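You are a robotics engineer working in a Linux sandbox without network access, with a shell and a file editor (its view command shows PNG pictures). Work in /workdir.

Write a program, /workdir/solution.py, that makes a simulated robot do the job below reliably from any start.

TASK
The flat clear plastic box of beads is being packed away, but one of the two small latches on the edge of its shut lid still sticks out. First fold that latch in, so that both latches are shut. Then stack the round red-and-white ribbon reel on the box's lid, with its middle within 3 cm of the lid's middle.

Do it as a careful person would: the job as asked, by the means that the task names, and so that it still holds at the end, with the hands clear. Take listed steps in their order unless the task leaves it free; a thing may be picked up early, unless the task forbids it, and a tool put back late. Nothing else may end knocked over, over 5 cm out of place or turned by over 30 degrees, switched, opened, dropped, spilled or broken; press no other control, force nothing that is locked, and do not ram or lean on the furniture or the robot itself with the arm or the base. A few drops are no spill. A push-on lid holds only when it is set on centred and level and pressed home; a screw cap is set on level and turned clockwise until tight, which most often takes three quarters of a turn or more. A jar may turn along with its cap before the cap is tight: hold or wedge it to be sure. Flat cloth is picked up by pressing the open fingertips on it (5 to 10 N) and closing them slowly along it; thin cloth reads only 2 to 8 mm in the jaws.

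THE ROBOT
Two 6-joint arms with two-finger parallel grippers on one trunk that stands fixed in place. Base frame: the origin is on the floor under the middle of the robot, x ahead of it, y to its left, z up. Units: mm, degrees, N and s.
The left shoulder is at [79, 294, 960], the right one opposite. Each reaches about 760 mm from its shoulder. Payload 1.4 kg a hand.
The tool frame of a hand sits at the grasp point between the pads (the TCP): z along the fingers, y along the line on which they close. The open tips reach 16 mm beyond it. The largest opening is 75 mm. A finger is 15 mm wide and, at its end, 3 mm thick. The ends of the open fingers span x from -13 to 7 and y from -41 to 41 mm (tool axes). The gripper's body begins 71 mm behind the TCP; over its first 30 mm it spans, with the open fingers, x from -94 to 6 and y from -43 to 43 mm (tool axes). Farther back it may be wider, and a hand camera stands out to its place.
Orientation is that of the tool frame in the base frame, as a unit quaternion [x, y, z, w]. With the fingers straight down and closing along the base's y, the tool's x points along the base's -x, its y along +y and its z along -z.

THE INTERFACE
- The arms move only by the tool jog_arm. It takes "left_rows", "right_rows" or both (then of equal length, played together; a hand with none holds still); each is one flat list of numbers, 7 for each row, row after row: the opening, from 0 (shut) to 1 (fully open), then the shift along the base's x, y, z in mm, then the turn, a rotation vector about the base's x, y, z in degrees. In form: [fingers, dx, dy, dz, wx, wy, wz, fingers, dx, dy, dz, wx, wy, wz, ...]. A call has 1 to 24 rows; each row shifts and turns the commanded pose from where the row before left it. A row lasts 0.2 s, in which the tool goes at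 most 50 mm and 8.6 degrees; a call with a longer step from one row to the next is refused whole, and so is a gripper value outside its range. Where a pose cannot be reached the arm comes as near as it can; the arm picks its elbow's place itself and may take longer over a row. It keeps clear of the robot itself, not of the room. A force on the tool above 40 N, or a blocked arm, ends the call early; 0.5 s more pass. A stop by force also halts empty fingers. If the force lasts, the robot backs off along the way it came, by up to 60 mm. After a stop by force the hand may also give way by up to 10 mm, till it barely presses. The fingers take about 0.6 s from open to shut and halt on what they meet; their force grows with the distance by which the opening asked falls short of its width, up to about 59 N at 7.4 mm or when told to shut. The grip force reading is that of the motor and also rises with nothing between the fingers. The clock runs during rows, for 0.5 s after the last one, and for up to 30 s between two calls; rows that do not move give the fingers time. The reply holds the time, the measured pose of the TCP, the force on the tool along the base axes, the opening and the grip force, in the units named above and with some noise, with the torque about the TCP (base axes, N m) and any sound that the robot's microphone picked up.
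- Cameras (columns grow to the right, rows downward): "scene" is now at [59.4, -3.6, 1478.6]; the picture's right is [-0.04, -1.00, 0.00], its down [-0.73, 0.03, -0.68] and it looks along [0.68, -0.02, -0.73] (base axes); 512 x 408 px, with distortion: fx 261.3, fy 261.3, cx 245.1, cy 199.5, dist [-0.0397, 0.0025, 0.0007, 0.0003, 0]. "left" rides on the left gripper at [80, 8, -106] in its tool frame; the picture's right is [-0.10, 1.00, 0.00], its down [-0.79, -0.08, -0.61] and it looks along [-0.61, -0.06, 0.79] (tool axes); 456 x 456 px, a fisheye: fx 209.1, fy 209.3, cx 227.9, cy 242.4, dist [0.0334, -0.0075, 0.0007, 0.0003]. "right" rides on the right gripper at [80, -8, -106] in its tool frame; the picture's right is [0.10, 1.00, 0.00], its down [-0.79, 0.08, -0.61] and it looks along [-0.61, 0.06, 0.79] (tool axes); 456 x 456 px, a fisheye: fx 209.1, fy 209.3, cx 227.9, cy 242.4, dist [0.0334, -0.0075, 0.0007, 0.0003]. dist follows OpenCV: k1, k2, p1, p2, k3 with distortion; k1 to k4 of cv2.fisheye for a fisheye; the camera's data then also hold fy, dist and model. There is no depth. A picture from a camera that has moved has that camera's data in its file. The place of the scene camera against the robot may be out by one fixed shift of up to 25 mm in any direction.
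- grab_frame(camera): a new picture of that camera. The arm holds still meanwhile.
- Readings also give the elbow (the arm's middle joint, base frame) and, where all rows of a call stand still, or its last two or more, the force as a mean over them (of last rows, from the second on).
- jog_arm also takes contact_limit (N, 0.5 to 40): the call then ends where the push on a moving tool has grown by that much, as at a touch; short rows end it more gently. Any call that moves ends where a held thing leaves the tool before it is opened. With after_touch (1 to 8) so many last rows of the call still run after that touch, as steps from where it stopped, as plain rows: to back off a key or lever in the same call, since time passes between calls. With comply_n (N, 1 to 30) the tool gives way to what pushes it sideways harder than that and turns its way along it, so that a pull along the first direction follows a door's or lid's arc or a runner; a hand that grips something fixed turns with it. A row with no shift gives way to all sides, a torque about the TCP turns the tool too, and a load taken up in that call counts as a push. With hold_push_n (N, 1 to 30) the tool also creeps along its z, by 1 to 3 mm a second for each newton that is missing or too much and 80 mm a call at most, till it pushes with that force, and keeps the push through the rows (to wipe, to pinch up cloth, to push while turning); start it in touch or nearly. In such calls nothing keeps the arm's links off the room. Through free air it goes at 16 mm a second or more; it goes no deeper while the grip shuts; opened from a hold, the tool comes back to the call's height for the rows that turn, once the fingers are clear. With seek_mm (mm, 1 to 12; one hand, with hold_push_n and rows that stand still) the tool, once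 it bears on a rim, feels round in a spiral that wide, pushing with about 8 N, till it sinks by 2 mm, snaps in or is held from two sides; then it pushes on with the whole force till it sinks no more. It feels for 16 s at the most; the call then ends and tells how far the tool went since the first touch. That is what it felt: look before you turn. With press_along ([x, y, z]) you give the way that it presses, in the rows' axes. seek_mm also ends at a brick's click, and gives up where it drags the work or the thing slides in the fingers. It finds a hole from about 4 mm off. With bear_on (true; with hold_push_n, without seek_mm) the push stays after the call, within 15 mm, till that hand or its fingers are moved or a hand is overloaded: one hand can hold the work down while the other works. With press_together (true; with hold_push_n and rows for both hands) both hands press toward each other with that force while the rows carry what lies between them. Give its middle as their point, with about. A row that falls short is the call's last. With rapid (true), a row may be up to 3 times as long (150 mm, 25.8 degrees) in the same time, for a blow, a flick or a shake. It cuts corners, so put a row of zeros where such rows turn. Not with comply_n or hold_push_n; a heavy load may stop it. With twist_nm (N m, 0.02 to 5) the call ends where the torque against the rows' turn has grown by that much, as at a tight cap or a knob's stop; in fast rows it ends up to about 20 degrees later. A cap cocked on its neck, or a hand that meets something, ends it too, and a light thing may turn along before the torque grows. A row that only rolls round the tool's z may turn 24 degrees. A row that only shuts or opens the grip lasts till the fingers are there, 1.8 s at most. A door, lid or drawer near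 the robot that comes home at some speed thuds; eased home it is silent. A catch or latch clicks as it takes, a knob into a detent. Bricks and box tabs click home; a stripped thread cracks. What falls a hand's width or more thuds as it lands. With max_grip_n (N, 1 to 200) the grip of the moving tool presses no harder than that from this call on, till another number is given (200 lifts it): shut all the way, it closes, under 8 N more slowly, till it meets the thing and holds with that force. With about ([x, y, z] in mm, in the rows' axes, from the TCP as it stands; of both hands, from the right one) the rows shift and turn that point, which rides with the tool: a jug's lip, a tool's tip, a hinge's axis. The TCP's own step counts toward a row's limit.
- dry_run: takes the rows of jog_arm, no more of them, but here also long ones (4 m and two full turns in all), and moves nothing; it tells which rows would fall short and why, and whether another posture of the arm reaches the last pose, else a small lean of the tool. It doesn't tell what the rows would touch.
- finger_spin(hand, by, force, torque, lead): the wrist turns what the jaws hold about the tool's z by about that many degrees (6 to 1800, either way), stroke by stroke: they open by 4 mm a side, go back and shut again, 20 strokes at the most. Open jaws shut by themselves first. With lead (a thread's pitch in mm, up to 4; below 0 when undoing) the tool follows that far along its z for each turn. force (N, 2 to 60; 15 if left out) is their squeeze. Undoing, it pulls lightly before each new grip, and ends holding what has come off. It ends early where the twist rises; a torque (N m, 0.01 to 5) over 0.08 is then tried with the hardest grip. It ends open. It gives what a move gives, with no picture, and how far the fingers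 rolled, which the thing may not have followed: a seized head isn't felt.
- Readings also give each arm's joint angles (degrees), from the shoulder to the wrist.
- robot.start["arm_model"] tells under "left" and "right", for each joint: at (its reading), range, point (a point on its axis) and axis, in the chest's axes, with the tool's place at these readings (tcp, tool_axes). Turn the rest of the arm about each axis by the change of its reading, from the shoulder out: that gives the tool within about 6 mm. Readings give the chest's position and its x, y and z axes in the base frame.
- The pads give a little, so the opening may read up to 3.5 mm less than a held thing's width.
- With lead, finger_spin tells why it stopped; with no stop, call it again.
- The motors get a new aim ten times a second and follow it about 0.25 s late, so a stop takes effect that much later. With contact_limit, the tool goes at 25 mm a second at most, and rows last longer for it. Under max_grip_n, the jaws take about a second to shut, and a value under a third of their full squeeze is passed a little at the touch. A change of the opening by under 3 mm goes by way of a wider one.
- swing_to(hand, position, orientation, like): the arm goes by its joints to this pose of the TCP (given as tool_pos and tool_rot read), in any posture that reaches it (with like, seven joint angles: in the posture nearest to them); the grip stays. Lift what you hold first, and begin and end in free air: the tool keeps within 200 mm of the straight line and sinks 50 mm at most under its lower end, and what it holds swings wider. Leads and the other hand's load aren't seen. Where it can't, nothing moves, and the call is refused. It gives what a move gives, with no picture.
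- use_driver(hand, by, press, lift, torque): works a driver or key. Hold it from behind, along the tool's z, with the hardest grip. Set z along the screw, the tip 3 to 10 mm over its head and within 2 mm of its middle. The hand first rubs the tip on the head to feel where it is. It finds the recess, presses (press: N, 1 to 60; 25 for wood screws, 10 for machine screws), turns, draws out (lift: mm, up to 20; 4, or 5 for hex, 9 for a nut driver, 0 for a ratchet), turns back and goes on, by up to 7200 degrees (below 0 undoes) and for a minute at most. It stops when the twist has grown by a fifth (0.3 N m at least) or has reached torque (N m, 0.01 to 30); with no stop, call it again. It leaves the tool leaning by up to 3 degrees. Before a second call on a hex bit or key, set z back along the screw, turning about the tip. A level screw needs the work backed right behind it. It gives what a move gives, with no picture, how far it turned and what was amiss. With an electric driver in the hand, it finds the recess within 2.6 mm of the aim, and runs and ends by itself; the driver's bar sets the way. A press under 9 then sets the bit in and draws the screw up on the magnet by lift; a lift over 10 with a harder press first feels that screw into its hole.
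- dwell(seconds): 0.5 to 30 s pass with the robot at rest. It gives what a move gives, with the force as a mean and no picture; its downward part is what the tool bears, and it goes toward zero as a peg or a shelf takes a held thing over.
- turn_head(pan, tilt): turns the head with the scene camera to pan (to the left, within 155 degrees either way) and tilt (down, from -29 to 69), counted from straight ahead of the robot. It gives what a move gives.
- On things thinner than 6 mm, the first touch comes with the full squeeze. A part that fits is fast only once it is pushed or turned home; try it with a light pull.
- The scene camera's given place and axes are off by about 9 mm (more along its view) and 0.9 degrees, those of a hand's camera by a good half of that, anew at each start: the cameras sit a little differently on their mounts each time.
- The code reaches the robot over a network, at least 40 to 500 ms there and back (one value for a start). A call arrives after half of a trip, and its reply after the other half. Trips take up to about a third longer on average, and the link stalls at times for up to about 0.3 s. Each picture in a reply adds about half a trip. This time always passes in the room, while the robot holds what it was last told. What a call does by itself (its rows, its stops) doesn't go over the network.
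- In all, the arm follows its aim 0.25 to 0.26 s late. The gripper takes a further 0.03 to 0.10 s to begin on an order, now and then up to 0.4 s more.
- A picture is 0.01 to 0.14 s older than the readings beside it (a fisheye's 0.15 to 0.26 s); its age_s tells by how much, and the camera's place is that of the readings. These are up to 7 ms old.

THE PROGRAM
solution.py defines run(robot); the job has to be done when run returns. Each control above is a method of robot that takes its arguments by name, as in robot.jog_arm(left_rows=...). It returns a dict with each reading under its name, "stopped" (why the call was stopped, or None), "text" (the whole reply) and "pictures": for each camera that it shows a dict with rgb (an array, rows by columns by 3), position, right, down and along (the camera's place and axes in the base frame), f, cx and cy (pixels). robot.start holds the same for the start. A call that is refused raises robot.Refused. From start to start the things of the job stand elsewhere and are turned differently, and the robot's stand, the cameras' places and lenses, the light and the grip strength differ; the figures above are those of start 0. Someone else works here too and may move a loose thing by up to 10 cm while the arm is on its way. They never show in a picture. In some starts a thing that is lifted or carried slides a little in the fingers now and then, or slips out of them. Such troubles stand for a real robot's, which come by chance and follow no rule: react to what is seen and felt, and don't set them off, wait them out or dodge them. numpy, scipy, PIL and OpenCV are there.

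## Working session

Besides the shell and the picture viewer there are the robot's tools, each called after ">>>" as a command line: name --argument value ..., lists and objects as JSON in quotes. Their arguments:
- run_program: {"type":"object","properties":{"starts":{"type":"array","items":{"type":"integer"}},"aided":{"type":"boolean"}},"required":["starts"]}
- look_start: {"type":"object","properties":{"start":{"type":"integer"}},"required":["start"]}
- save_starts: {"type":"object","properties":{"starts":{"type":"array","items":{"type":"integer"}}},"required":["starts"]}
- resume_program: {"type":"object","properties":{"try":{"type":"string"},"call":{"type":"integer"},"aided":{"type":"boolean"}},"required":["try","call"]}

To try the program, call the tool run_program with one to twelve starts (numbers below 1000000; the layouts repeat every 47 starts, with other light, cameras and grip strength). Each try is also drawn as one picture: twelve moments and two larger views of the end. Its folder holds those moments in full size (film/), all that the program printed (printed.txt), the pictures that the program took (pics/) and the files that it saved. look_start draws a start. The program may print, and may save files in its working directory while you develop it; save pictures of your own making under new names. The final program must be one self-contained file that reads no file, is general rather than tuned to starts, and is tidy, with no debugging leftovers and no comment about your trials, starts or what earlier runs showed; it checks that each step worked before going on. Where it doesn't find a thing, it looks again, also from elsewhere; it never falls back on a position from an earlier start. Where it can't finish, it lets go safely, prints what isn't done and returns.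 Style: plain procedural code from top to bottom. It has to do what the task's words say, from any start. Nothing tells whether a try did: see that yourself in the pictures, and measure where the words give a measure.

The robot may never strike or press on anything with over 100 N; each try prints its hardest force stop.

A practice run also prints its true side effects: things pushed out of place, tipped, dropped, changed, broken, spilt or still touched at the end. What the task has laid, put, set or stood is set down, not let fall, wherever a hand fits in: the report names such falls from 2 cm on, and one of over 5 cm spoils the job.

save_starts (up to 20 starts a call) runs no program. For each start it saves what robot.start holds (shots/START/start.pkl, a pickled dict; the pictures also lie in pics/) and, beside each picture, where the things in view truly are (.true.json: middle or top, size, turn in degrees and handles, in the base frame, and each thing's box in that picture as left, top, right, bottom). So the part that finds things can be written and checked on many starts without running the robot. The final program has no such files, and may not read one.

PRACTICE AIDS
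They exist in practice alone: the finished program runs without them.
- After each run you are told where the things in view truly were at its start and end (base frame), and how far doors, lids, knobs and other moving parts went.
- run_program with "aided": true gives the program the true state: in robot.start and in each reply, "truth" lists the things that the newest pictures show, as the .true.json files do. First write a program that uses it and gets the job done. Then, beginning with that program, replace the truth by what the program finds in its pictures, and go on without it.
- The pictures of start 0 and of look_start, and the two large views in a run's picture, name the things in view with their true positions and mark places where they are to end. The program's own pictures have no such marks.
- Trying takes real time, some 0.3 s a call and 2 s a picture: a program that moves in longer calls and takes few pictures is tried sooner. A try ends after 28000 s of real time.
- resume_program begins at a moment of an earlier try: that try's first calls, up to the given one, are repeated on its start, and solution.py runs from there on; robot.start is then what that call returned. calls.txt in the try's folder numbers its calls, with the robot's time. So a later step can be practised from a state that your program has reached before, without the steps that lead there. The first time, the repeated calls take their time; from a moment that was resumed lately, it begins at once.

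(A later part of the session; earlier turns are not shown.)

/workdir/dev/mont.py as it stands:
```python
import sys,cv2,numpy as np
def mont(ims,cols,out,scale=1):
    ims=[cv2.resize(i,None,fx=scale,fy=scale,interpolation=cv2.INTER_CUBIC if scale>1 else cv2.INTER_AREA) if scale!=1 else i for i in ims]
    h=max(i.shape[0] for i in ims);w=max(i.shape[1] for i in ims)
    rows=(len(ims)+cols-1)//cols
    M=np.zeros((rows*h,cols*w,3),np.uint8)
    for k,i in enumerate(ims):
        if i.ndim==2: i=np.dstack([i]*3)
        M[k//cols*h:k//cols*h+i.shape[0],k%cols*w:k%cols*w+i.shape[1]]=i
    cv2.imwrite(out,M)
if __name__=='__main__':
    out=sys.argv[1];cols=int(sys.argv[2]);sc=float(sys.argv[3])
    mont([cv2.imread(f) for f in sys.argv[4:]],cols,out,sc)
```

```bash
cd /workdir; cat > dev/summ2.py <<'E'
import json,pickle,glob,os,sys,numpy as np
def truth(s):
    T={}
    for c in ['scene','left','right']:
        for t in json.load(open(f'/workdir/shots/{s}/pics/000_{c}.true.json'))['things']:
            T.setdefault(t['name'],t)
    return T
if __name__=='__main__':
  L=np.array([60,300]);R=np.array([60,-300])
  for s in sorted(int(x) for x in os.listdir('shots')):
    T=truth(s)
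    b=np.array(T['bead box']['centre'][:2]);y=np.radians(T['bead box']['yaw']);r=np.array(T['ribbon reel']['centre'][:2])
    u=np.array([np.cos(y),np.sin(y)]);n=np.array([-u[1],u[0]])
    la=b-51*u+66*n
    d=lambda p:(int(np.linalg.norm(p-L)),int(np.linalg.norm(p-R)))
    ang=lambda B:int(np.degrees(np.arctan2(((la-B)[0]*n[1]-(la-B)[1]*n[0]),(la-B)@n)))
    print(s,'box',b,T['bead box']['yaw'],d(b),'latch',d(la),'normal vs radial',ang(L),ang(R),'reel',r,d(r),T['bead box']['foot_top_z'][0],[(k[:1],v['now']) for k,v in T.items() if 'latch' in k])
E
python3 dev/summ2.py
```

```text
0 box [540. 129.] 146.0 (509, 643) latch (547, 595) normal vs radial -96 -159 reel [ 664. -164.] (761, 619) 750.0 [('r', -0.0)]
1 box [543. 149.] 131.0 (506, 659) latch (521, 593) normal vs radial -112 -177 reel [726.   4.] (728, 732) 750.0 []
2 box [492. 131.] 61.0 (463, 610) latch (393, 545) normal vs radial 178 100 reel [ 480. -111.] (587, 460) 750.0 [('l', 70.0), ('r', -0.0)]
3 box [442. -53.] -160.0 (520, 454) latch (602, 495) normal vs radial -28 -94 reel [ 571. -242.] (744, 514) 750.0 []
4 box [660. 164.] 52.0 (615, 758) latch (534, 694) normal vs radial 156 100 reel [632. -12.] (651, 640) 750.0 []
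5 box [547. 236.] 96.0 (491, 724) latch (443, 641) normal vs radial -158 137 reel [665. -15.] (682, 668) 750.0 []
6 box [489. 117.] -140.0 (466, 598) latch (548, 648) normal vs radial -28 -88 reel [ 397. -139.] (553, 373) 750.0 []
7 box [559. 148.] 159.0 (521, 670) latch (572, 639) normal vs radial -87 -146 reel [ 497. -203.] (666, 447) 750.0 []
8 box [572. 190.] -108.0 (523, 708) latch (596, 785) normal vs radial -10 -59 reel [673. -75.] (718, 652) 750.0 []
9 box [662. 130.] -38.0 (625, 739) latch (608, 791) normal vs radial 60 11 reel [591. -95.] (661, 569) 750.0 []
10 box [687. 148.] 18.0 (645, 770) latch (567, 745) normal vs radial 118 66 reel [599. -42.] (638, 597) 750.0 []
11 box [667. 161.] 144.0 (622, 762) latch (648, 716) normal vs radial -105 -157 reel [ 479. -106.] (583, 461) 750.0 []
12 box [515.  50.] 36.0 (519, 574) latch (438, 529) normal vs radial 157 81 reel [ 507. -287.] (737, 447) 750.0 [('l', 70.0)]
13 box [740. 101.] 27.0 (708, 789) latch (626, 745) normal vs radial 132 81 reel [ 552. -130.] (653, 520) 750.0 []
14 box [616. -25.] -158.0 (644, 620) latch (727, 669) normal vs radial -37 -88 reel [ 625. -308.] (829, 565) 750.0 []
15 box [583. 127.] -3.0 (550, 675) latch (486, 686) normal vs radial 99 40 reel [ 492. -142.] (618, 459) 750.0 []
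16 box [686. 254.] -173.0 (627, 835) latch (692, 844) normal vs radial -74 -118 reel [ 491. -138.] (614, 460) 750.0 []
17 box [565. 105.] 78.0 (541, 647) latch (488, 566) normal vs radial -163 127 reel [500. -94.] (590, 485) 750.0 [('l', 70.0), ('r', -0.0)]
18 box [590.  79.] 93.0 (574, 651) latch (541, 568) normal vs radial -146 148 reel [ 588. -163.] (702, 545) 750.0 []
19 box [530.  53.] 15.0 (530, 587) latch (448, 570) normal vs radial 130 60 reel [ 562. -102.] (643, 539) 750.0 []
20 box [728.  -2.] 93.0 (733, 731) latch (701, 651) normal vs radial -146 161 reel [ 696. -204.] (811, 643) 750.0 []
21 box [608. 185.] 165.0 (559, 731) latch (611, 709) normal vs radial -86 -140 reel [ 702. -118.] (766, 667) 750.0 []
22 box [473. 119.] 70.0 (450, 588) latch (392, 515) normal vs radial -168 110 reel [ 595. -166.] (709, 551) 750.0 [('l', 70.0)]
23 box [517. 177.] -34.0 (473, 660) latch (453, 719) normal vs radial 61 4 reel [ 532. -129.] (637, 502) 750.0 []
24 box [567. 130.] 75.0 (534, 664) latch (475, 585) normal vs radial -169 122 reel [693. -94.] (745, 665) 750.0 [('l', 70.0)]
25 box [569. 167.] -132.0 (526, 690) latch (608, 750) normal vs radial -28 -79 reel [ 704. -291.] (874, 644) 750.0 []
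26 box [587. 161.] 151.0 (545, 700) latch (583, 659) normal vs radial -96 -154 reel [672. -68.] (714, 654) 750.0 []
27 box [629. -10.] -175.0 (647, 638) latch (727, 666) normal vs radial -54 -105 reel [ 449. -152.] (596, 416) 750.0 []
28 box [609.  79.] 178.0 (591, 667) latch (663, 673) normal vs radial -66 -119 reel [ 537. -242.] (722, 480) 750.0 []
29 box [540. 165.] -132.0 (498, 668) latch (580, 726) normal vs radial -27 -81 reel [ 723. -195.] (827, 671) 750.0 []
30 box [608. 170.] -148.0 (563, 721) latch (646, 765) normal vs radial -43 -93 reel [638. -66.] (684, 623) 750.0 []
31 box [476. 183.] 122.0 (432, 637) latch (433, 560) normal vs radial -121 165 reel [687. -22.] (704, 685) 750.0 [('r', -0.0)]
32 box [620. 154.] -170.0 (578, 720) latch (653, 738) normal vs radial -61 -112 reel [609. -97.] (677, 585) 750.0 []
33 box [709. -33.] 40.0 (729, 701) latch (649, 634) normal vs radial 159 103 reel [ 547. -218.] (710, 493) 750.0 []
34 box [672. 117.] -131.0 (638, 740) latch (720, 808) normal vs radial -25 -71 reel [ 658. -268.] (824, 598) 750.0 []
35 box [636.  44.] -35.0 (630, 670) latch (597, 714) normal vs radial 71 18 reel [ 411. -153.] (573, 380) 750.0 []
36 box [688.  -7.] -2.0 (699, 692) latch (626, 682) normal vs radial 110 56 reel [ 471. -259.] (693, 413) 750.0 []
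37 box [499.  98.] 121.0 (483, 592) latch (495, 519) normal vs radial -114 172 reel [ 556. -162.] (677, 514) 750.0 [('l', 70.0), ('r', -0.0)]
38 box [647.  56.] -58.0 (635, 686) latch (637, 753) normal vs radial 47 -3 reel [ 613. -162.] (720, 569) 750.0 []
39 box [583. 160.] -124.0 (541, 696) latch (621, 764) normal vs radial -21 -71 reel [ 594. -145.] (695, 556) 750.0 []
40 box [624.  68.] 144.0 (609, 673) latch (648, 633) normal vs radial -96 -152 reel [ 508. -142.] (629, 475) 750.0 []
41 box [445. 193.] -14.0 (399, 625) latch (352, 669) normal vs radial 80 17 reel [ 392. -119.] (534, 378) 750.0 []
42 box [620. 152.] 118.0 (579, 719) latch (571, 646) normal vs radial -128 172 reel [ 422. -102.] (540, 412) 750.0 []
43 box [690. 112.] -70.0 (657, 752) latch (684, 829) normal vs radial 29 -15 reel [ 686. -134.] (761, 647) 750.0 []
44 box [670.  95.] -6.0 (643, 726) latch (581, 733) normal vs radial 97 44 reel [ 688. -201.] (803, 635) 750.0 []
45 box [615. 162.] -53.0 (571, 722) latch (579, 791) normal vs radial 42 -6 reel [395. -96.] (518, 392) 750.0 []
46 box [736.  71.] 91.0 (713, 771) latch (672, 689) normal vs radial -154 153 reel [ 706. -174.] (801, 658) 750.0 []
47 box [540. 129.] 146.0 (509, 643) latch (547, 595) normal vs radial -96 -159 reel [ 664. -164.] (761, 619) 750.0 [('r', -0.0)]
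48 box [543. 149.] 131.0 (506, 659) latch (521, 593) normal vs radial -112 -177 reel [726.   4.] (728, 732) 750.0 [('r', -0.0)]
49 box [492. 131.] 61.0 (463, 610) latch (393, 545) normal vs radial 178 100 reel [ 480. -111.] (587, 460) 750.0 [('l', 70.0)]
67 box [728.  -2.] 93.0 (733, 731) latch (701, 651) normal vs radial -146 161 reel [ 696. -204.] (811, 643) 750.0 []
81 box [672. 117.] -131.0 (638, 740) latch (720, 808) normal vs radial -25 -71 reel [ 658. -268.] (824, 598) 750.0 []
```

```bash
cd /workdir; cat > dev/lib0.py <<'E'
import pickle, numpy as np, cv2
from scipy.spatial.transform import Rotation as Rot
UP=np.array([0,0,1.])
S={'n':0,'cmd':{},'grip':{'left':1.,'right':1.},'last':None,'truth':{}}
def init(robot):
    S['robot']=robot;note(robot.start)
    for h in('left','right'):
        S['cmd'][h]=pose(h); S['grip'][h]=float(np.clip(robot.start[h+'_opening']/75,0,1))
def note(r):
    if 'left_tool_pos' in r: S['last']=r
    tr=r.get('truth')
    if tr:
        if isinstance(tr,dict): tr=tr.get('things',[])
        for t in tr: S['truth'][t['name']]=t
    return r
def pose(h):
    r=S['last'];return np.array(r[h+'_tool_pos'],float),Rot.from_quat(r[h+'_tool_rot']).as_matrix()
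def ori(yaw,tilt,side=0):
    return (Rot.from_euler('z',yaw,degrees=True)*Rot.from_euler('x',side,degrees=True)*Rot.from_euler('y',180-tilt,degrees=True)).as_matrix()
def move(h,p=None,R=None,g=None,step=40,wait=0,**kw):
    p0,R0=S['cmd'][h]
    p=p0 if p is None else np.array(p,float);R=R0 if R is None else R
    if g is not None:S['grip'][h]=g
    w=np.degrees(Rot.from_matrix(R@R0.T).as_rotvec())
    n=max(1,int(np.ceil(max(np.linalg.norm(p-p0)/step,np.linalg.norm(w)/8))))
    rows=[[S['grip'][h],*((p-p0)/n),*(w/n)]]*n+[[S['grip'][h],0,0,0,0,0,0]]*wait
    for i in range(0,len(rows),24):
        r=note(S['robot'].jog_arm(**{h+'_rows':[float(x) for a in rows[i:i+24] for x in a]},**kw))
        if r['stopped']:break
    S['cmd'][h]=(p,R) if not r['stopped'] else pose(h)
    q,Q=pose(h)
    print(h,'t',r['time'],'cmd',p.round(1),'err',(q-p).round(1),'rot',np.degrees(Rot.from_matrix(Q@R.T).as_rotvec()).round(1),'F',r[h+'_ft_force'],'open',r[h+'_opening'],r[h+'_grasp_force'],'stop',r['stopped'],{k:v for k,v in r.items() if 'sound' in k or 'hear' in k})
    return r
def grab(c,tag=''):
    r=note(S['robot'].grab_frame(camera=c));S['n']+=1
    d=dict(r);d['state']={k:v for k,v in S['last'].items() if k!='pictures'};d['alltruth']=dict(S['truth'])
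    pickle.dump(d,open(f"g{S['n']:03d}_{c}_{tag}.pkl",'wb'))
    print('grab',S['n'],c,tag,[(t['name'][:6],t.get('now'),t['centre'],t.get('yaw')) for t in (r.get('truth') or []) if isinstance(t,dict) and ('latch' in t['name'] or t['name'] in('bead box','ribbon reel'))])
    return r['pictures'][c]
E
cat dev/lib0.py > solution.py; cat >> solution.py <<'E'
def run(robot):
    init(robot)
    print(robot.start.get('truth'))
    T=S['truth']
    b=np.array(T['bead box']['centre']);y=np.radians(T['bead box']['yaw']);re=np.array(T['ribbon reel']['centre'])
    u=np.array([np.cos(y),np.sin(y),0]);n=np.array([-u[1],u[0],0])
    la=b-51*u+65.5*n;la[2]=772
    r=move('right',re+[-20,0,80],ori(20,10));print(r['text'],r.keys(),r['pictures'].keys())
    r=robot.grab_frame(camera='right');print(r['text'],r.keys())
    grab('right')
    move('right',re+[-20,0,40]);grab('right')
    move('right',wait=3);move('right',wait=3)
    move('right',re+[-70,0,35],ori(20,30));grab('right')
    move('right',g=0.5);grab('right')
    move('right',g=0);grab('right')
    yaw=np.degrees(y)-90
    move('left',b+[0,0,100],ori(yaw,10));grab('left')
    move('left',la+[0,0,60],ori(yaw,0));grab('left')
    move('left',la+[0,0,35]+10*n,g=0,wait=3);grab('left')
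    move('left',la+[0,0,25]+30*n,ori(yaw,30));grab('left')
    grab('scene')
    print(robot.dry_run(left_rows=[0,400,0,0,0,0,0]))
    print(robot.turn_head(pan=0,tilt=55)['text'])
E
```

```text
(no output)
```

>>> run_program --starts '[2]' --aided true

```text
start 2: the program ran to its end; ended at 20 s after 24 calls; force stops 0; side effects: none; picture: runs/004_start2/film.png
truly, at the start (base frame, mm): left bead box latch middle [406.0, 121.0, 772.0], turned to 70.0 degrees (shut 0.0, open 70.0); ribbon reel middle [480.0, -111.0, 758.0], turned 126.0 degrees; bead box middle [492.0, 131.0, 760.0], turned 61.0 degrees; right bead box latch middle [459.0, 208.0, 767.0], turned to -0.0 degrees (shut 0.0, open 70.0); bead box lid middle [492.0, 131.0, 772.0], turned to -0.0 degrees (shut 0.0, open 184.0); elastic cord hank middle [418.0, 84.0, 755.0], turned 85.0 degrees; index card middle [730.0, 350.0, 751.0], turned -85.0 degrees
truly, at the end (base frame, mm): left bead box latch middle [406.0, 121.0, 772.0], turned to 70.0 degrees (shut 0.0, open 70.0); ribbon reel middle [480.0, -111.0, 758.0], turned 126.0 degrees; bead box middle [492.0, 131.0, 760.0], turned 61.0 degrees; elastic cord hank middle [418.0, 84.0, 755.0], turned 85.0 degrees; bead box lid middle [492.0, 131.0, 772.0], turned to -0.0 degrees (shut 0.0, open 184.0); right bead box latch middle [459.0, 208.0, 767.0], turned to -0.0 degrees (shut 0.0, open 70.0); tailor's chalk middle [711.0, -368.0, 753.0], turned -70.0 degrees; index card middle [730.0, 350.0, 751.0], turned -85.0 degrees; felt offcut middle [821.0, -236.0, 758.0], its own corners [[806.0, -204.0, 757.0], [804.0, -266.0, 757.0], [843.0, -268.0, 758.0], [839.0, -208.0, 758.0]], 100% lying open; felt offcut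 middle [829.0, -222.0, 754.0], its own corners [[790.0, -188.0, 753.0], [788.0, -287.0, 753.0], [862.0, -290.0, 755.0], [861.0, -148.0, 755.0]], 100% lying open; felt offcut middle [841.0, -223.0, 753.0], its own corners [[771.0, -138.0, 751.0], [796.0, -314.0, 751.0], [913.0, -298.0, 754.0], [874.0, -127.0, 753.0]], 100% lying open; felt offcut middle [835.0, -243.0, 756.0], its own corners [[808.0, -209.0, 756.0], [812.0, -282.0, 755.0], [862.0, -279.0, 757.0], [850.0, -207.0, 757.0]], 100% lying open
truly, parts that move: left bead box latch turns from 0 (shut) to 70 (open) degrees: 70 at the start, 70 to 70 on the way, 70 at the end; right bead box latch turns from 0 (shut) to 70 (open) degrees: -0 at the start, -0 to -0 on the way, -0 at the end; bead box lid turns from 0 (shut) to 184 (open) degrees: -0 at the start, -0 to -0 on the way, -0 at the end
]}, {'name': 'right bead box latch', 'centre': [459.0, 208.0, 767.0], 'handles': [[457.0, 208.0, 765.0]], 'moves': 'turns', 'axis': [0.49, 0.87, 0.0], 'pivot': [460.0, 207.0, 772.0], 'now': -0.0, 'shut_open': [0.0, 70.0]}, {'name': "tailor's chalk", 'centre': [711.0, -368.0, 753.0], 'size': [52.0, 46.0, 7.0], 'yaw': -70.0, 'tilt': 0, 'foot_top_z': [750.0, 757.0]}, {'name': 'index card', 'centre': [730.0, 350.0, 751.0], 'size': [127.0, 76.0, 2.0], 'yaw': -85.0, 'tilt': 0, 'foot_top_z': [750.0, 752.0]}, {'name': 'felt offcut', 'centre': [821.0, -236.0, 758.0], 'corners': [[839.0, -208.0, 758.0], [806.0, -204.0, 757.0], [804.0, -266.0, 757.0], [843.0, -268.0, 758.0]], 'top_z': 758.0, 'own_corners': [[806.0, -204.0, 757.0], [804.0, -266.0, 757.0], [843.0, -268.0, 758.0], [839.0, -208.0, 758.0]], 'lies_open': 1.0}, {'name': 'felt offcut', 'centre': [829.0, -222.0, 754.0], 'corners': [[861.0, -148.0, 755.0], [831.0, -149.0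, 754.0], [788.0, -287.0, 753.0], [862.0, -290.0, 755.0]], 'top_z': 756.0, 'own_corners': [[790.0, -188.0, 753.0], [788.0, -287.0, 753.0], [862.0, -290.0, 755.0], [861.0, -148.0, 755.0]], 'lies_open': 1.0}, {'name': 'felt offcut', 'centre': [841.0, -223.0, 753.0], 'corners': [[913.0, -298.0, 754.0], [874.0, -127.0, 753.0], [771.0, -138.0, 751.0], [796.0, -314.0, 751.0]], 'top_z': 755.0, 'own_corners': [[771.0, -138.0, 751.0], [796.0, -314.0, 751.0], [913.0, -298.0, 754.0], [874.0, -127.0, 753.0]], 'lies_open': 1.0}, {'name': 'felt offcut', 'centre': [835.0, -243.0, 756.0], 'corners': [[862.0, -279.0, 757.0], [850.0, -207.0, 757.0], [808.0, -209.0, 756.0], [812.0, -282.0, 755.0]], 'top_z': 757.0, 'own_corners': [[808.0, -209.0, 756.0], [812.0, -282.0, 755.0], [862.0, -279.0, 757.0], [850.0, -207.0, 757.0]], 'lies_open': 1.0}], 'pictures': {}}
time: 19.7
left_tool_pos: [384.3, 132.5, 796.0]
left_tool_rot: [0.241, 0.936, -0.062, 0.248]
left_ft_force: [2.8, -1.5, -0.3]
left_torque: [0.04, 0.05, 0.01]
left_opening: 0.0
left_grasp_force: 45.0
left_joint angles: [27.2, 19.9, 0.0, 130.0, 0.6, 89.3, -1.5]
left_elbow: [160.5, 251.8, 1206.8]
right_tool_pos: [408.9, -111.6, 789.8]
right_tool_rot: [-0.169, 0.953, 0.046, 0.249]
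right_ft_force: [2.5, 0.7, -0.6]
right_torque: [0.01, 0.05, 0.02]
right_opening: 0.0
right_grasp_force: 45.0
right_joint angles: [29.2, 26.2, 0.0, 121.7, 3.0, 94.2, 8.1]
right_elbow: [179.0, -233.0, 1196.8]
chest position: [-0.1, -0.1, 960.0]
chest axes: [[1.0, 0.0, 0.0], [0.0, 1.0, 0.0], [0.0, 0.0, 1.0]]
head pan, tilt: [-0.1, 55.0]
```

```bash
cd /workdir/runs/004_start2; ls . pics film; cut -c1-400 printed.txt | head -70; cat calls.txt | cut -c1-150 | head -8
```

```text
.:
calls.txt
film
film.png
g001_right_.pkl
g002_right_.pkl
g003_right_.pkl
g004_right_.pkl
g005_right_.pkl
g006_left_.pkl
g007_left_.pkl
g008_left_.pkl
g009_left_.pkl
g010_scene_.pkl
pics
printed.txt
solution.py

film:
00_0s.png
01_0s.png
02_6s.png
03_6s.png
04_12s.png
05_12s.png
06_18s.png
07_18s.png
08_18s.png
09_18s.png
10_20s.png
11_20s.png

pics:
000_left.json
000_left.png
000_right.json
000_right.png
000_scene.json
000_scene.png
002_right.json
002_right.png
003_right.json
003_right.png
005_right.json
005_right.png
010_right.json
010_right.png
012_right.json
012_right.png
014_right.json
014_right.png
017_left.json
017_left.png
019_left.json
019_left.png
021_left.json
021_left.png
024_left.json
024_left.png
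025_scene.json
025_scene.png
[{'name': 'left bead box latch', 'centre': [406.0, 121.0, 772.0], 'handles': [[404.0, 122.0, 773.0]], 'moves': 'turns', 'axis': [0.49, 0.87, 0.0], 'pivot': [411.0, 119.0, 772.0], 'now': 70.0, 'shut_open': [0.0, 70.0]}, {'name': 'ribbon reel', 'centre': [480.0, -111.0, 758.0], 'size': [72.0, 72.0, 16.0], 'yaw': 126.0, 'tilt': 0, 'foot_top_z': [750.0, 766.0]}, {'name': 'bead box', 'centre': [492.0, 
right t 1.6 cmd [ 460. -111.  838.] err [-2.6 -0.1  4.5] rot [ 0.1  0.1 -0.1] F [-8.1, -3.7, -0.4] open 74.8 0.1 stop None {}
time: 1.6
left_tool_pos: [391.3, 242.6, 926.8]
left_tool_rot: [-0.001, 1.0, 0.004, -0.002]
left_ft_force: [0.4, 0.3, -0.6]
left_torque: [0.0, -0.01, 0.02]
left_opening: 75.1
left_grasp_force: 0.1
left_joint angles: [8.9, 24.7, 0.0, 86.5, 69.1, 90.5, 9.0]
left_elbow: [190.8, 280.1, 1200.1]
right_tool_pos: [457.4, -111.1, 842.5]
right_tool_rot: [-0.172, 0.981, 0.016, 0.085]
right_ft_force: [-8.1, -3.7, -0.4]
right_torque: [0.01, 0.04, -0.04]
right_opening: 74.8
right_grasp_force: 0.1
right_joint angles: [25.2, 42.7, 0.0, 76.6, 50.9, 90.8, 5.2]
right_elbow: [240.8, -212.9, 1154.4]
right joints allow a turn about the tool's z of: [110.0, -120.0]
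chest position: [-0.1, -0.1, 960.0]
chest axes: [[1.0, 0.0, 0.0], [0.0, 1.0, 0.0], [0.0, 0.0, 1.0]]
head pan, tilt: [5.8, 67.1] dict_keys(['stopped', 'text', 'time', 'left_tool_pos', 'left_tool_rot', 'left_ft_force', 'left_torque', 'left_opening', 'left_grasp_force', 'left_joint angles', 'left_elbow', 'right_tool_pos', 'right_tool_rot', 'right_ft_force', 'right_torque', 'right_opening', 'right_grasp_force', 'right_joint angles', 'right_elbow', "right joints allow a turn about the tool's z of", '
taken dict_keys(['stopped', 'text', 'taken', 'truth', 'pictures'])
grab 1 right  [('left b', 70.0, [406.0, 121.0, 772.0], None), ('ribbon', None, [480.0, -111.0, 758.0], 126.0), ('bead b', None, [492.0, 131.0, 760.0], 61.0), ('right ', -0.0, [459.0, 208.0, 767.0], None)]
right t 3.1 cmd [ 460. -111.  798.] err [1.8 1.6 6.3] rot [ 0.4 -0.5 -0.1] F [0.1, 1.1, 2.9] open 74.8 0.2 stop None {}
grab 2 right  [('left b', 70.0, [406.0, 121.0, 772.0], None), ('ribbon', None, [480.0, -111.0, 758.0], 126.0), ('bead b', None, [492.0, 131.0, 760.0], 61.0), ('right ', -0.0, [459.0, 208.0, 767.0], None)]
right t 4.9 cmd [ 460. -111.  798.] err [1.7 1.6 6.3] rot [ 0.4 -0.5 -0.1] F [0.6, 0.1, 0.9] open 74.8 0.1 stop None {}
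right t 6.4 cmd [ 460. -111.  798.] err [1.7 1.5 6.2] rot [ 0.4 -0.4 -0.1] F [0.0, 0.9, 1.6] open 74.8 0.1 stop None {}
right t 7.7 cmd [ 410. -111.  793.] err [-0.6 -1.  -3.1] rot [0.1 0.7 0.2] F [3.3, 1.9, -1.3] open 74.8 0.0 stop None {}
grab 3 right  [('left b', 70.0, [406.0, 121.0, 772.0], None), ('ribbon', None, [480.0, -111.0, 758.0], 126.0), ('bead b', None, [492.0, 131.0, 760.0], 61.0), ('right ', -0.0, [459.0, 208.0, 767.0], None)]
right t 9.0 cmd [ 410. -111.  793.] err [-0.7 -1.2 -3.3] rot [-0.   0.7  0.1] F [2.9, 0.8, -1.6] open 38.0 0.2 stop None {}
grab 4 right  [('left b', 70.0, [406.0, 121.0, 772.0], None), ('ribbon', None, [480.0, -111.0, 758.0], 126.0), ('bead b', None, [492.0, 131.0, 760.0], 61.0), ('right ', -0.0, [459.0, 208.0, 767.0], None)]
right t 10.4 cmd [ 410. -111.  793.] err [-0.9 -0.8 -3.3] rot [-0.   0.7  0.1] F [2.2, 0.7, -1.1] open 0.0 45.9 stop None {}
grab 5 right  [('left b', 70.0, [406.0, 121.0, 772.0], None), ('ribbon', None, [480.0, -111.0, 758.0], 126.0), ('bead b', None, [492.0, 131.0, 760.0], 61.0), ('right ', -0.0, [459.0, 208.0, 767.0], None)]
left t 12.4 cmd [492. 131. 860.] err [0.7 3.2 3.9] rot [ 0.2 -0.2  0.3] F [-9.7, 4.8, -1.5] open 75.1 0.0 stop None {}
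grab 6 left  [('left b', 70.0, [406.0, 121.0, 772.0], None), ('ribbon', None, [480.0, -111.0, 758.0], 126.0), ('bead b', None, [492.0, 131.0, 760.0], 61.0), ('right ', -0.0, [459.0, 208.0, 767.0], None)]
left t 14.0 cmd [410.  118.1 832. ] err [ 0.9  0.7 -2.4] rot [-0.1  0.3 -0.1] F [8.0, -2.6, -0.7] open 75.1 0.1 stop None {}
grab 7 left  [('left b', 70.0, [406.0, 121.0, 772.0], None), ('ribbon', None, [480.0, -111.0, 758.0], 126.0), ('bead b', None, [492.0, 131.0, 760.0], 61.0), ('right ', -0.0, [459.0, 208.0, 767.0], None)]
left t 15.8 cmd [401.2 123.  807. ] err [-1.2  0.2 -0.9] rot [ 0.2  0.7 -0.1] F [0.9, -0.2, -1.3] open 0.0 45.2 stop None {}
grab 8 left  [('left b', 70.0, [406.0, 121.0, 772.0], None), ('ribbon', None, [480.0, -111.0, 758.0], 126.0), ('bead b', None, [492.0, 131.0, 760.0], 61.0), ('right ', -0.0, [459.0, 208.0, 767.0], None)]
left t 17.5 cmd [383.7 132.7 797. ] err [ 0.9  0.2 -1. ] rot [0.4 0.2 0.2] F [1.4, -0.8, 0.3] open 0.0 45.0 stop None {}
grab 9 left  [('left b', 70.0, [406.0, 121.0, 772.0], None), ('ribbon', None, [480.0, -111.0, 758.0], 126.0), ('bead b', None, [492.0, 131.0, 760.0], 61.0), ('right ', -0.0, [459.0, 208.0, 767.0], None)]
grab 10 scene  [('left b', 70.0, [406.0, 121.0, 772.0], None), ('ribbon', None, [480.0, -111.0, 758.0], 126.0), ('bead b', None, [492.0, 131.0, 760.0], 61.0), ('right ', -0.0, [459.0, 208.0, 767.0], None)]
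{'stopped': None, 'text': 'left hand would fall short: row 1 (row 1: the arm is stretched; short by 134.0 mm and 0.0 degrees; no clear posture reaches the last pose from here)', 'left hand would fall short': 'row 1 (row 1: the arm is stretched; short by 134.0 mm and 0.0 degrees; no clear posture reaches the last pose from here)', 'truth': [{'name': 'left bead box latch', 'centre': [406.0, 121.0, 7
time: 19.7
left_tool_pos: [384.3, 132.5, 796.0]
left_tool_rot: [0.241, 0.936, -0.062, 0.248]
left_ft_force: [2.8, -1.5, -0.3]
left_torque: [0.04, 0.05, 0.01]
left_opening: 0.0
left_grasp_force: 45.0
left_joint angles: [27.2, 19.9, 0.0, 130.0, 0.6, 89.3, -1.5]
left_elbow: [160.5, 251.8, 1206.8]
right_tool_pos: [408.9, -111.6, 789.8]
right_tool_rot: [-0.169, 0.953, 0.046, 0.249]
right_ft_force: [2.5, 0.7, -0.6]
right_torque: [0.01, 0.05, 0.02]
right_opening: 0.0
right_grasp_force: 45.0
right_joint angles: [29.2, 26.2, 0.0, 121.7, 3.0, 94.2, 8.1]
right_elbow: [179.0, -233.0, 1196.8]
chest position: [-0.1, -0.1, 960.0]
chest axes: [[1.0, 0.0, 0.0], [0.0, 1.0, 0.0], [0.0, 0.0, 1.0]]
head pan, tilt: [-0.1, 55.0]
1 1.6 s jog_arm
2 1.8 s grab_frame
3 2.1 s grab_frame
4 3.1 s jog_arm
5 3.3 s grab_frame
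6 4.9 s jog_arm
7 6.4 s jog_arm
8 7.7 s jog_arm
```

View /workdir/runs/004_start2/film.png

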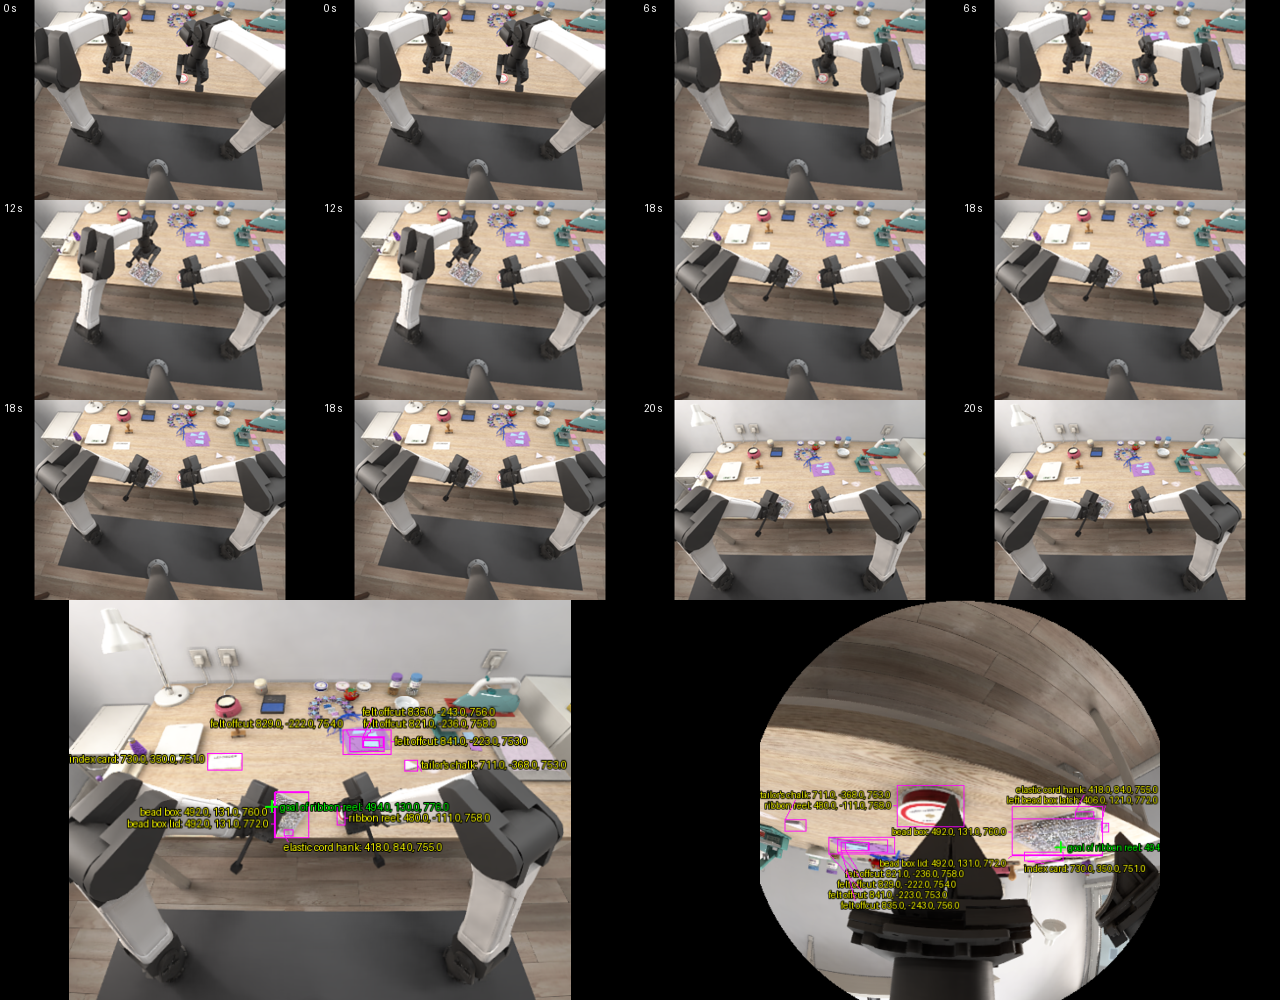

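```bash
cd /workdir; cat > dev/cam.py <<'E'
import numpy as np,cv2,pickle
from scipy.spatial.transform import Rotation as Rot
def axes(p): return np.array([p['right'],p['down'],p['along']],float)
def project(p,P):
    P=np.asarray(P,float);c=(P-p['position'])@axes(p).T;k=p['dist']
    if p['model']=='fisheye':
        r=np.hypot(c[...,0],c[...,1])+1e-9;t=np.arctan2(r,c[...,2]);t2=t*t
        s=t*(1+t2*(k[0]+t2*(k[1]+t2*(k[2]+t2*k[3]))))/r;x,y=c[...,0]*s,c[...,1]*s
    else:
        z=np.maximum(c[...,2],1);a,b=c[...,0]/z,c[...,1]/z;r2=a*a+b*b;s=1+r2*(k[0]+r2*(k[1]+r2*k[4]))
        x=a*s+2*k[2]*a*b+k[3]*(r2+2*a*a);y=b*s+k[2]*(r2+2*b*b)+2*k[3]*a*b
    return np.stack([p['f']*x+p['cx'],p['fy']*y+p['cy']],-1)
def overlay(d,sc=2,rot=True,draw=True):
    c,p=next(iter(d['pictures'].items()));im=cv2.resize(np.asarray(p['rgb'])[...,::-1].copy(),None,fx=sc,fy=sc,interpolation=cv2.INTER_CUBIC)
    def pts(P,col):
        for q in project(p,P): cv2.circle(im,tuple(int(v) for v in (q+.5)*sc),1,col,-1)
    T=d.get('alltruth',{})
    if draw and 'bead box' in T:
        b=np.array(T['bead box']['centre']);y=np.radians(T['bead box']['yaw']);b[2]=772
        u=np.array([np.cos(y),np.sin(y),0]);n=np.array([-u[1],u[0],0])
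        pts([b+i*92*u+j*65.5*n for i in(-1,1) for j in(-1,1)]+[b-51*u+65*n],(0,255,0))
    if draw and 'ribbon reel' in T:
        a=np.linspace(0,6.28,12);pts(np.array(T['ribbon reel']['centre'])+np.c_[36*np.cos(a),36*np.sin(a),8+0*a],(0,255,0))
    if draw and c!='scene':
        s=d['state'];R=Rot.from_quat(s[c+'_tool_rot']).as_matrix();t=np.array(s[c+'_tool_pos']);o=s[c+'_opening']/2
        pts([t+R@[0,i*o,z] for i in(-1,1) for z in(0,16)],(0,255,255))
    return im[::-1,::-1].copy() if rot and c!='scene' else im
if __name__=='__main__':
    import sys
    from mont import mont
    out=sys.argv[1];cols=int(sys.argv[2]);sc=float(sys.argv[3]);x0,y0,x1,y1=[int(int(v)*sc) for v in sys.argv[4].split(',')]
    ims=[]
    for f in sys.argv[5:]:
        im=overlay(pickle.load(open(f,'rb')),sc)[y0:y1,x0:x1].copy()
        cv2.putText(im,f.replace('runs/','')[:-4],(4,14),0,.45,(0,255,255),1);ims.append(im)
    mont(ims,cols,out)
E
python3 dev/cam.py pics/a.png 3 2 78,90,378,340 runs/004_start2/g00*.pkl
```

```text
(no output)
```

View /workdir/pics/a.png

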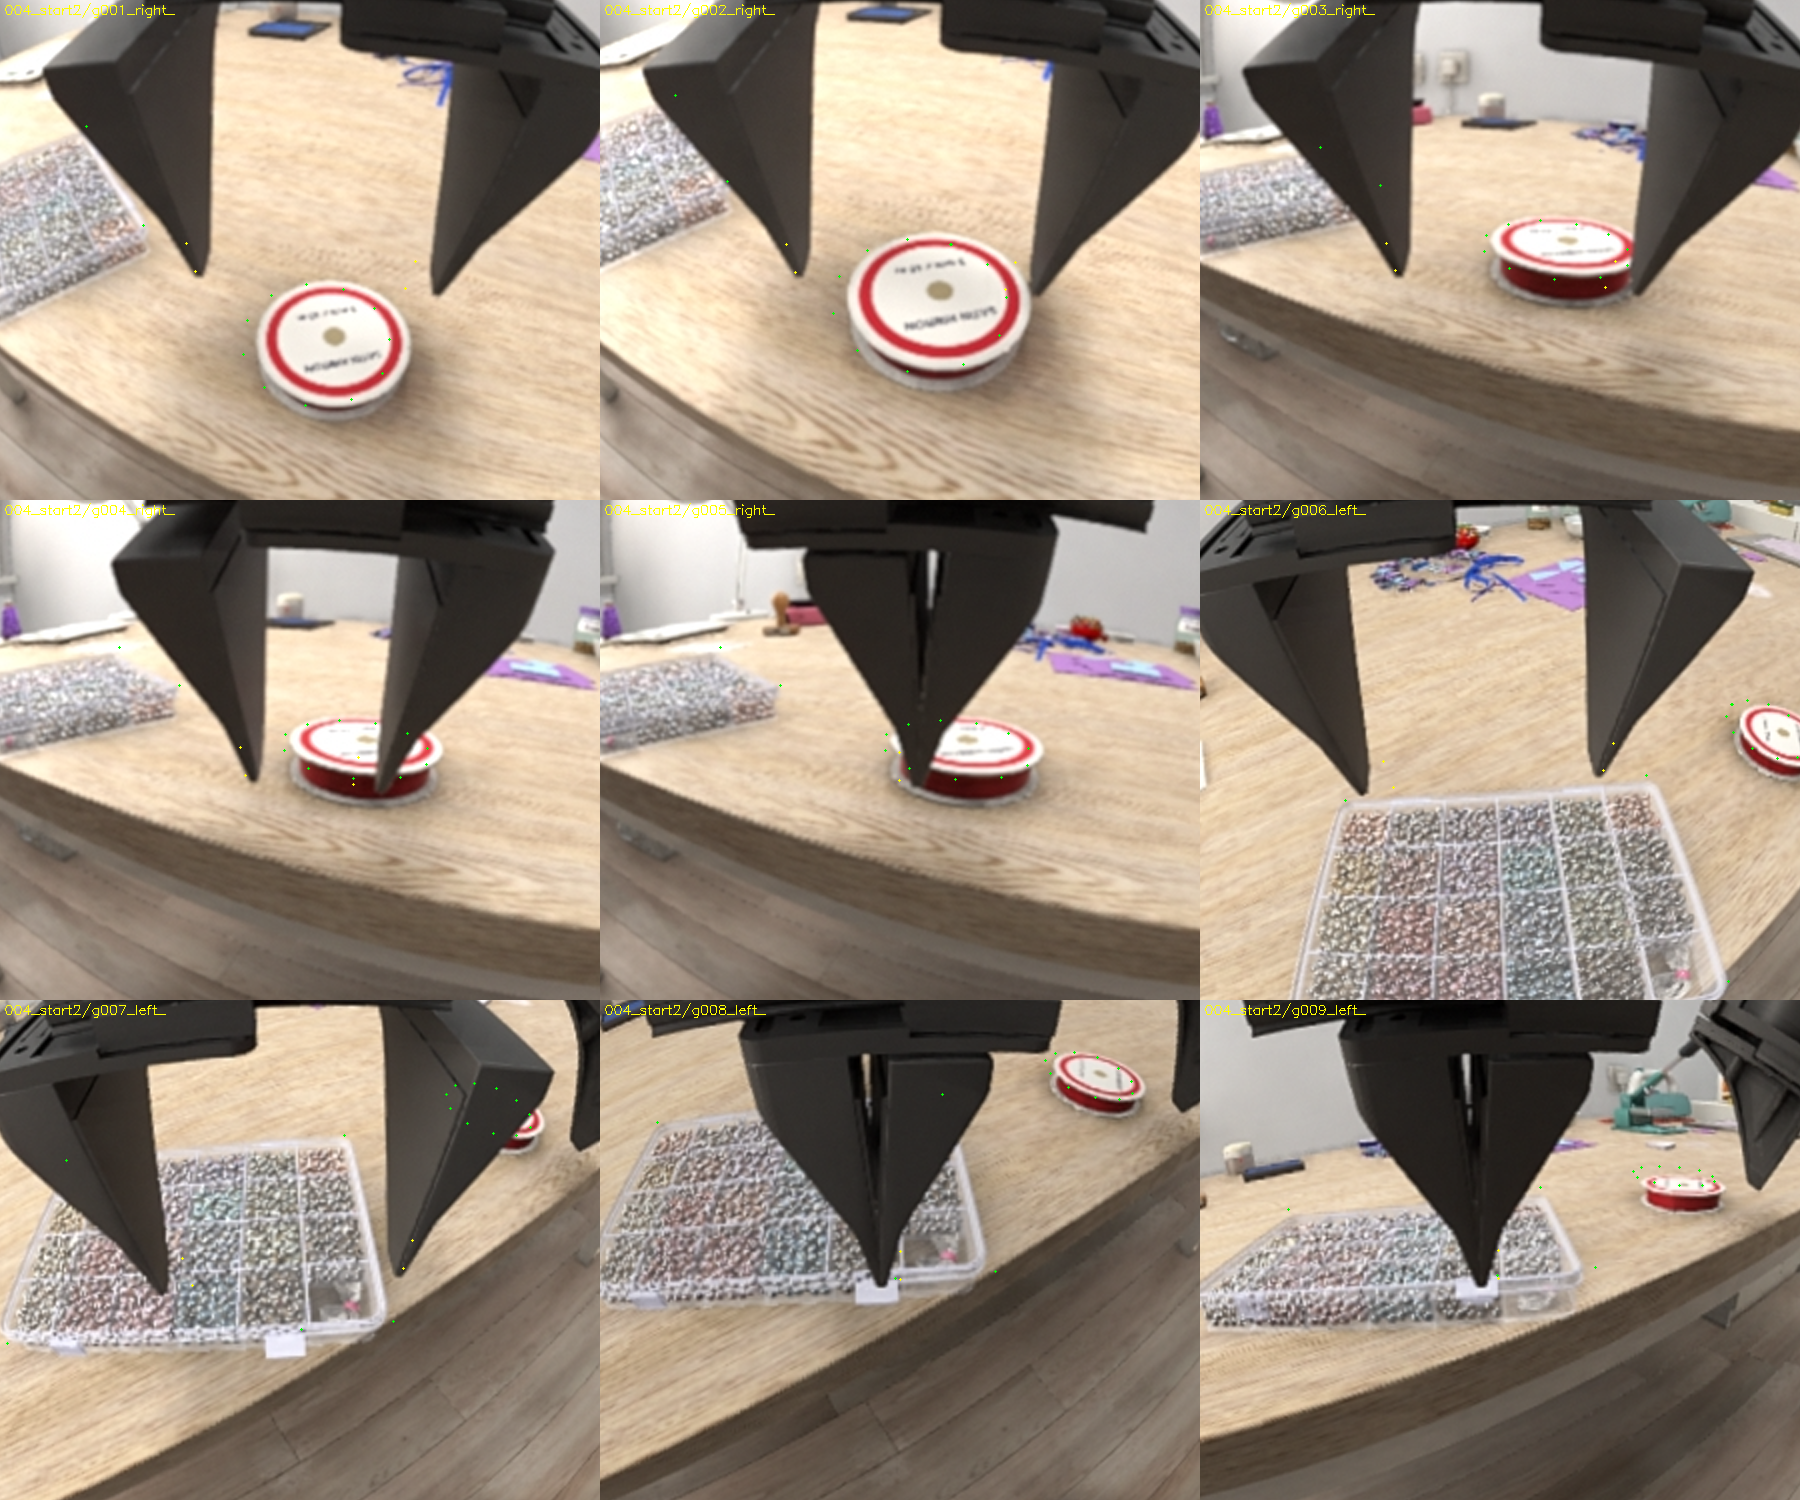

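```bash
cd /workdir; cat > dev/t1.py <<'E'
import sys;sys.path.insert(0,'dev')
from cam import *
from mont import mont
import os
ims=[]
for s in range(0,12):
    d=pickle.load(open(f'shots/{s}/start.pkl','rb'))
    for c in('left','right'):
        p=d['pictures'][c];R=Rot.from_quat(d[c+'_tool_rot']).as_matrix();t=np.array(d[c+'_tool_pos'])
        if s<4:print(s,c,((p['position']-t)@R).round(1),(axes(p)@R).round(3).tolist(),p['cx'],p['cy'],p['dist'])
        im=overlay({'pictures':{c:p},'state':d},2)[260:540,240:680]
        ims.append(im)
mont(ims,4,'pics/a.png')
E
python3 dev/t1.py
```

```text
0 left [  79.3    7.4 -106.1] [[-0.099, 0.995, 0.001], [-0.787, -0.078, -0.613], [-0.61, -0.061, 0.79]] 227.9 242.4 [ 0.0334 -0.0075  0.0007  0.0003]
0 right [  79.4   -7.9 -106.5] [[0.097, 0.995, 0.001], [-0.787, 0.077, -0.612], [-0.609, 0.059, 0.791]] 227.9 242.4 [ 0.0334 -0.0075  0.0007  0.0003]
1 left [  80.     8.5 -105.9] [[-0.098, 0.995, 0.001], [-0.786, -0.077, -0.614], [-0.611, -0.061, 0.79]] 227.9 242.4 [ 0.0334 -0.0075  0.0007  0.0003]
1 right [  79.8   -7.5 -106.2] [[0.097, 0.995, 0.0], [-0.786, 0.077, -0.613], [-0.611, 0.059, 0.79]] 227.9 242.4 [ 0.0334 -0.0075  0.0007  0.0003]
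2 left [  79.2    7.6 -106. ] [[-0.097, 0.995, -0.001], [-0.787, -0.077, -0.612], [-0.609, -0.058, 0.791]] 227.9 242.4 [ 0.0334 -0.0075  0.0007  0.0003]
2 right [  79.3   -7.8 -106.4] [[0.097, 0.995, -0.001], [-0.787, 0.076, -0.612], [-0.609, 0.06, 0.791]] 227.9 242.4 [ 0.0334 -0.0075  0.0007  0.0003]
3 left [  79.     7.5 -106.1] [[-0.097, 0.995, 0.001], [-0.787, -0.076, -0.612], [-0.609, -0.06, 0.791]] 227.9 242.4 [ 0.0334 -0.0075  0.0007  0.0003]
3 right [  79.1   -7.8 -106.6] [[0.098, 0.995, 0.002], [-0.787, 0.078, -0.612], [-0.609, 0.058, 0.791]] 227.9 242.4 [ 0.0334 -0.0075  0.0007  0.0003]
```

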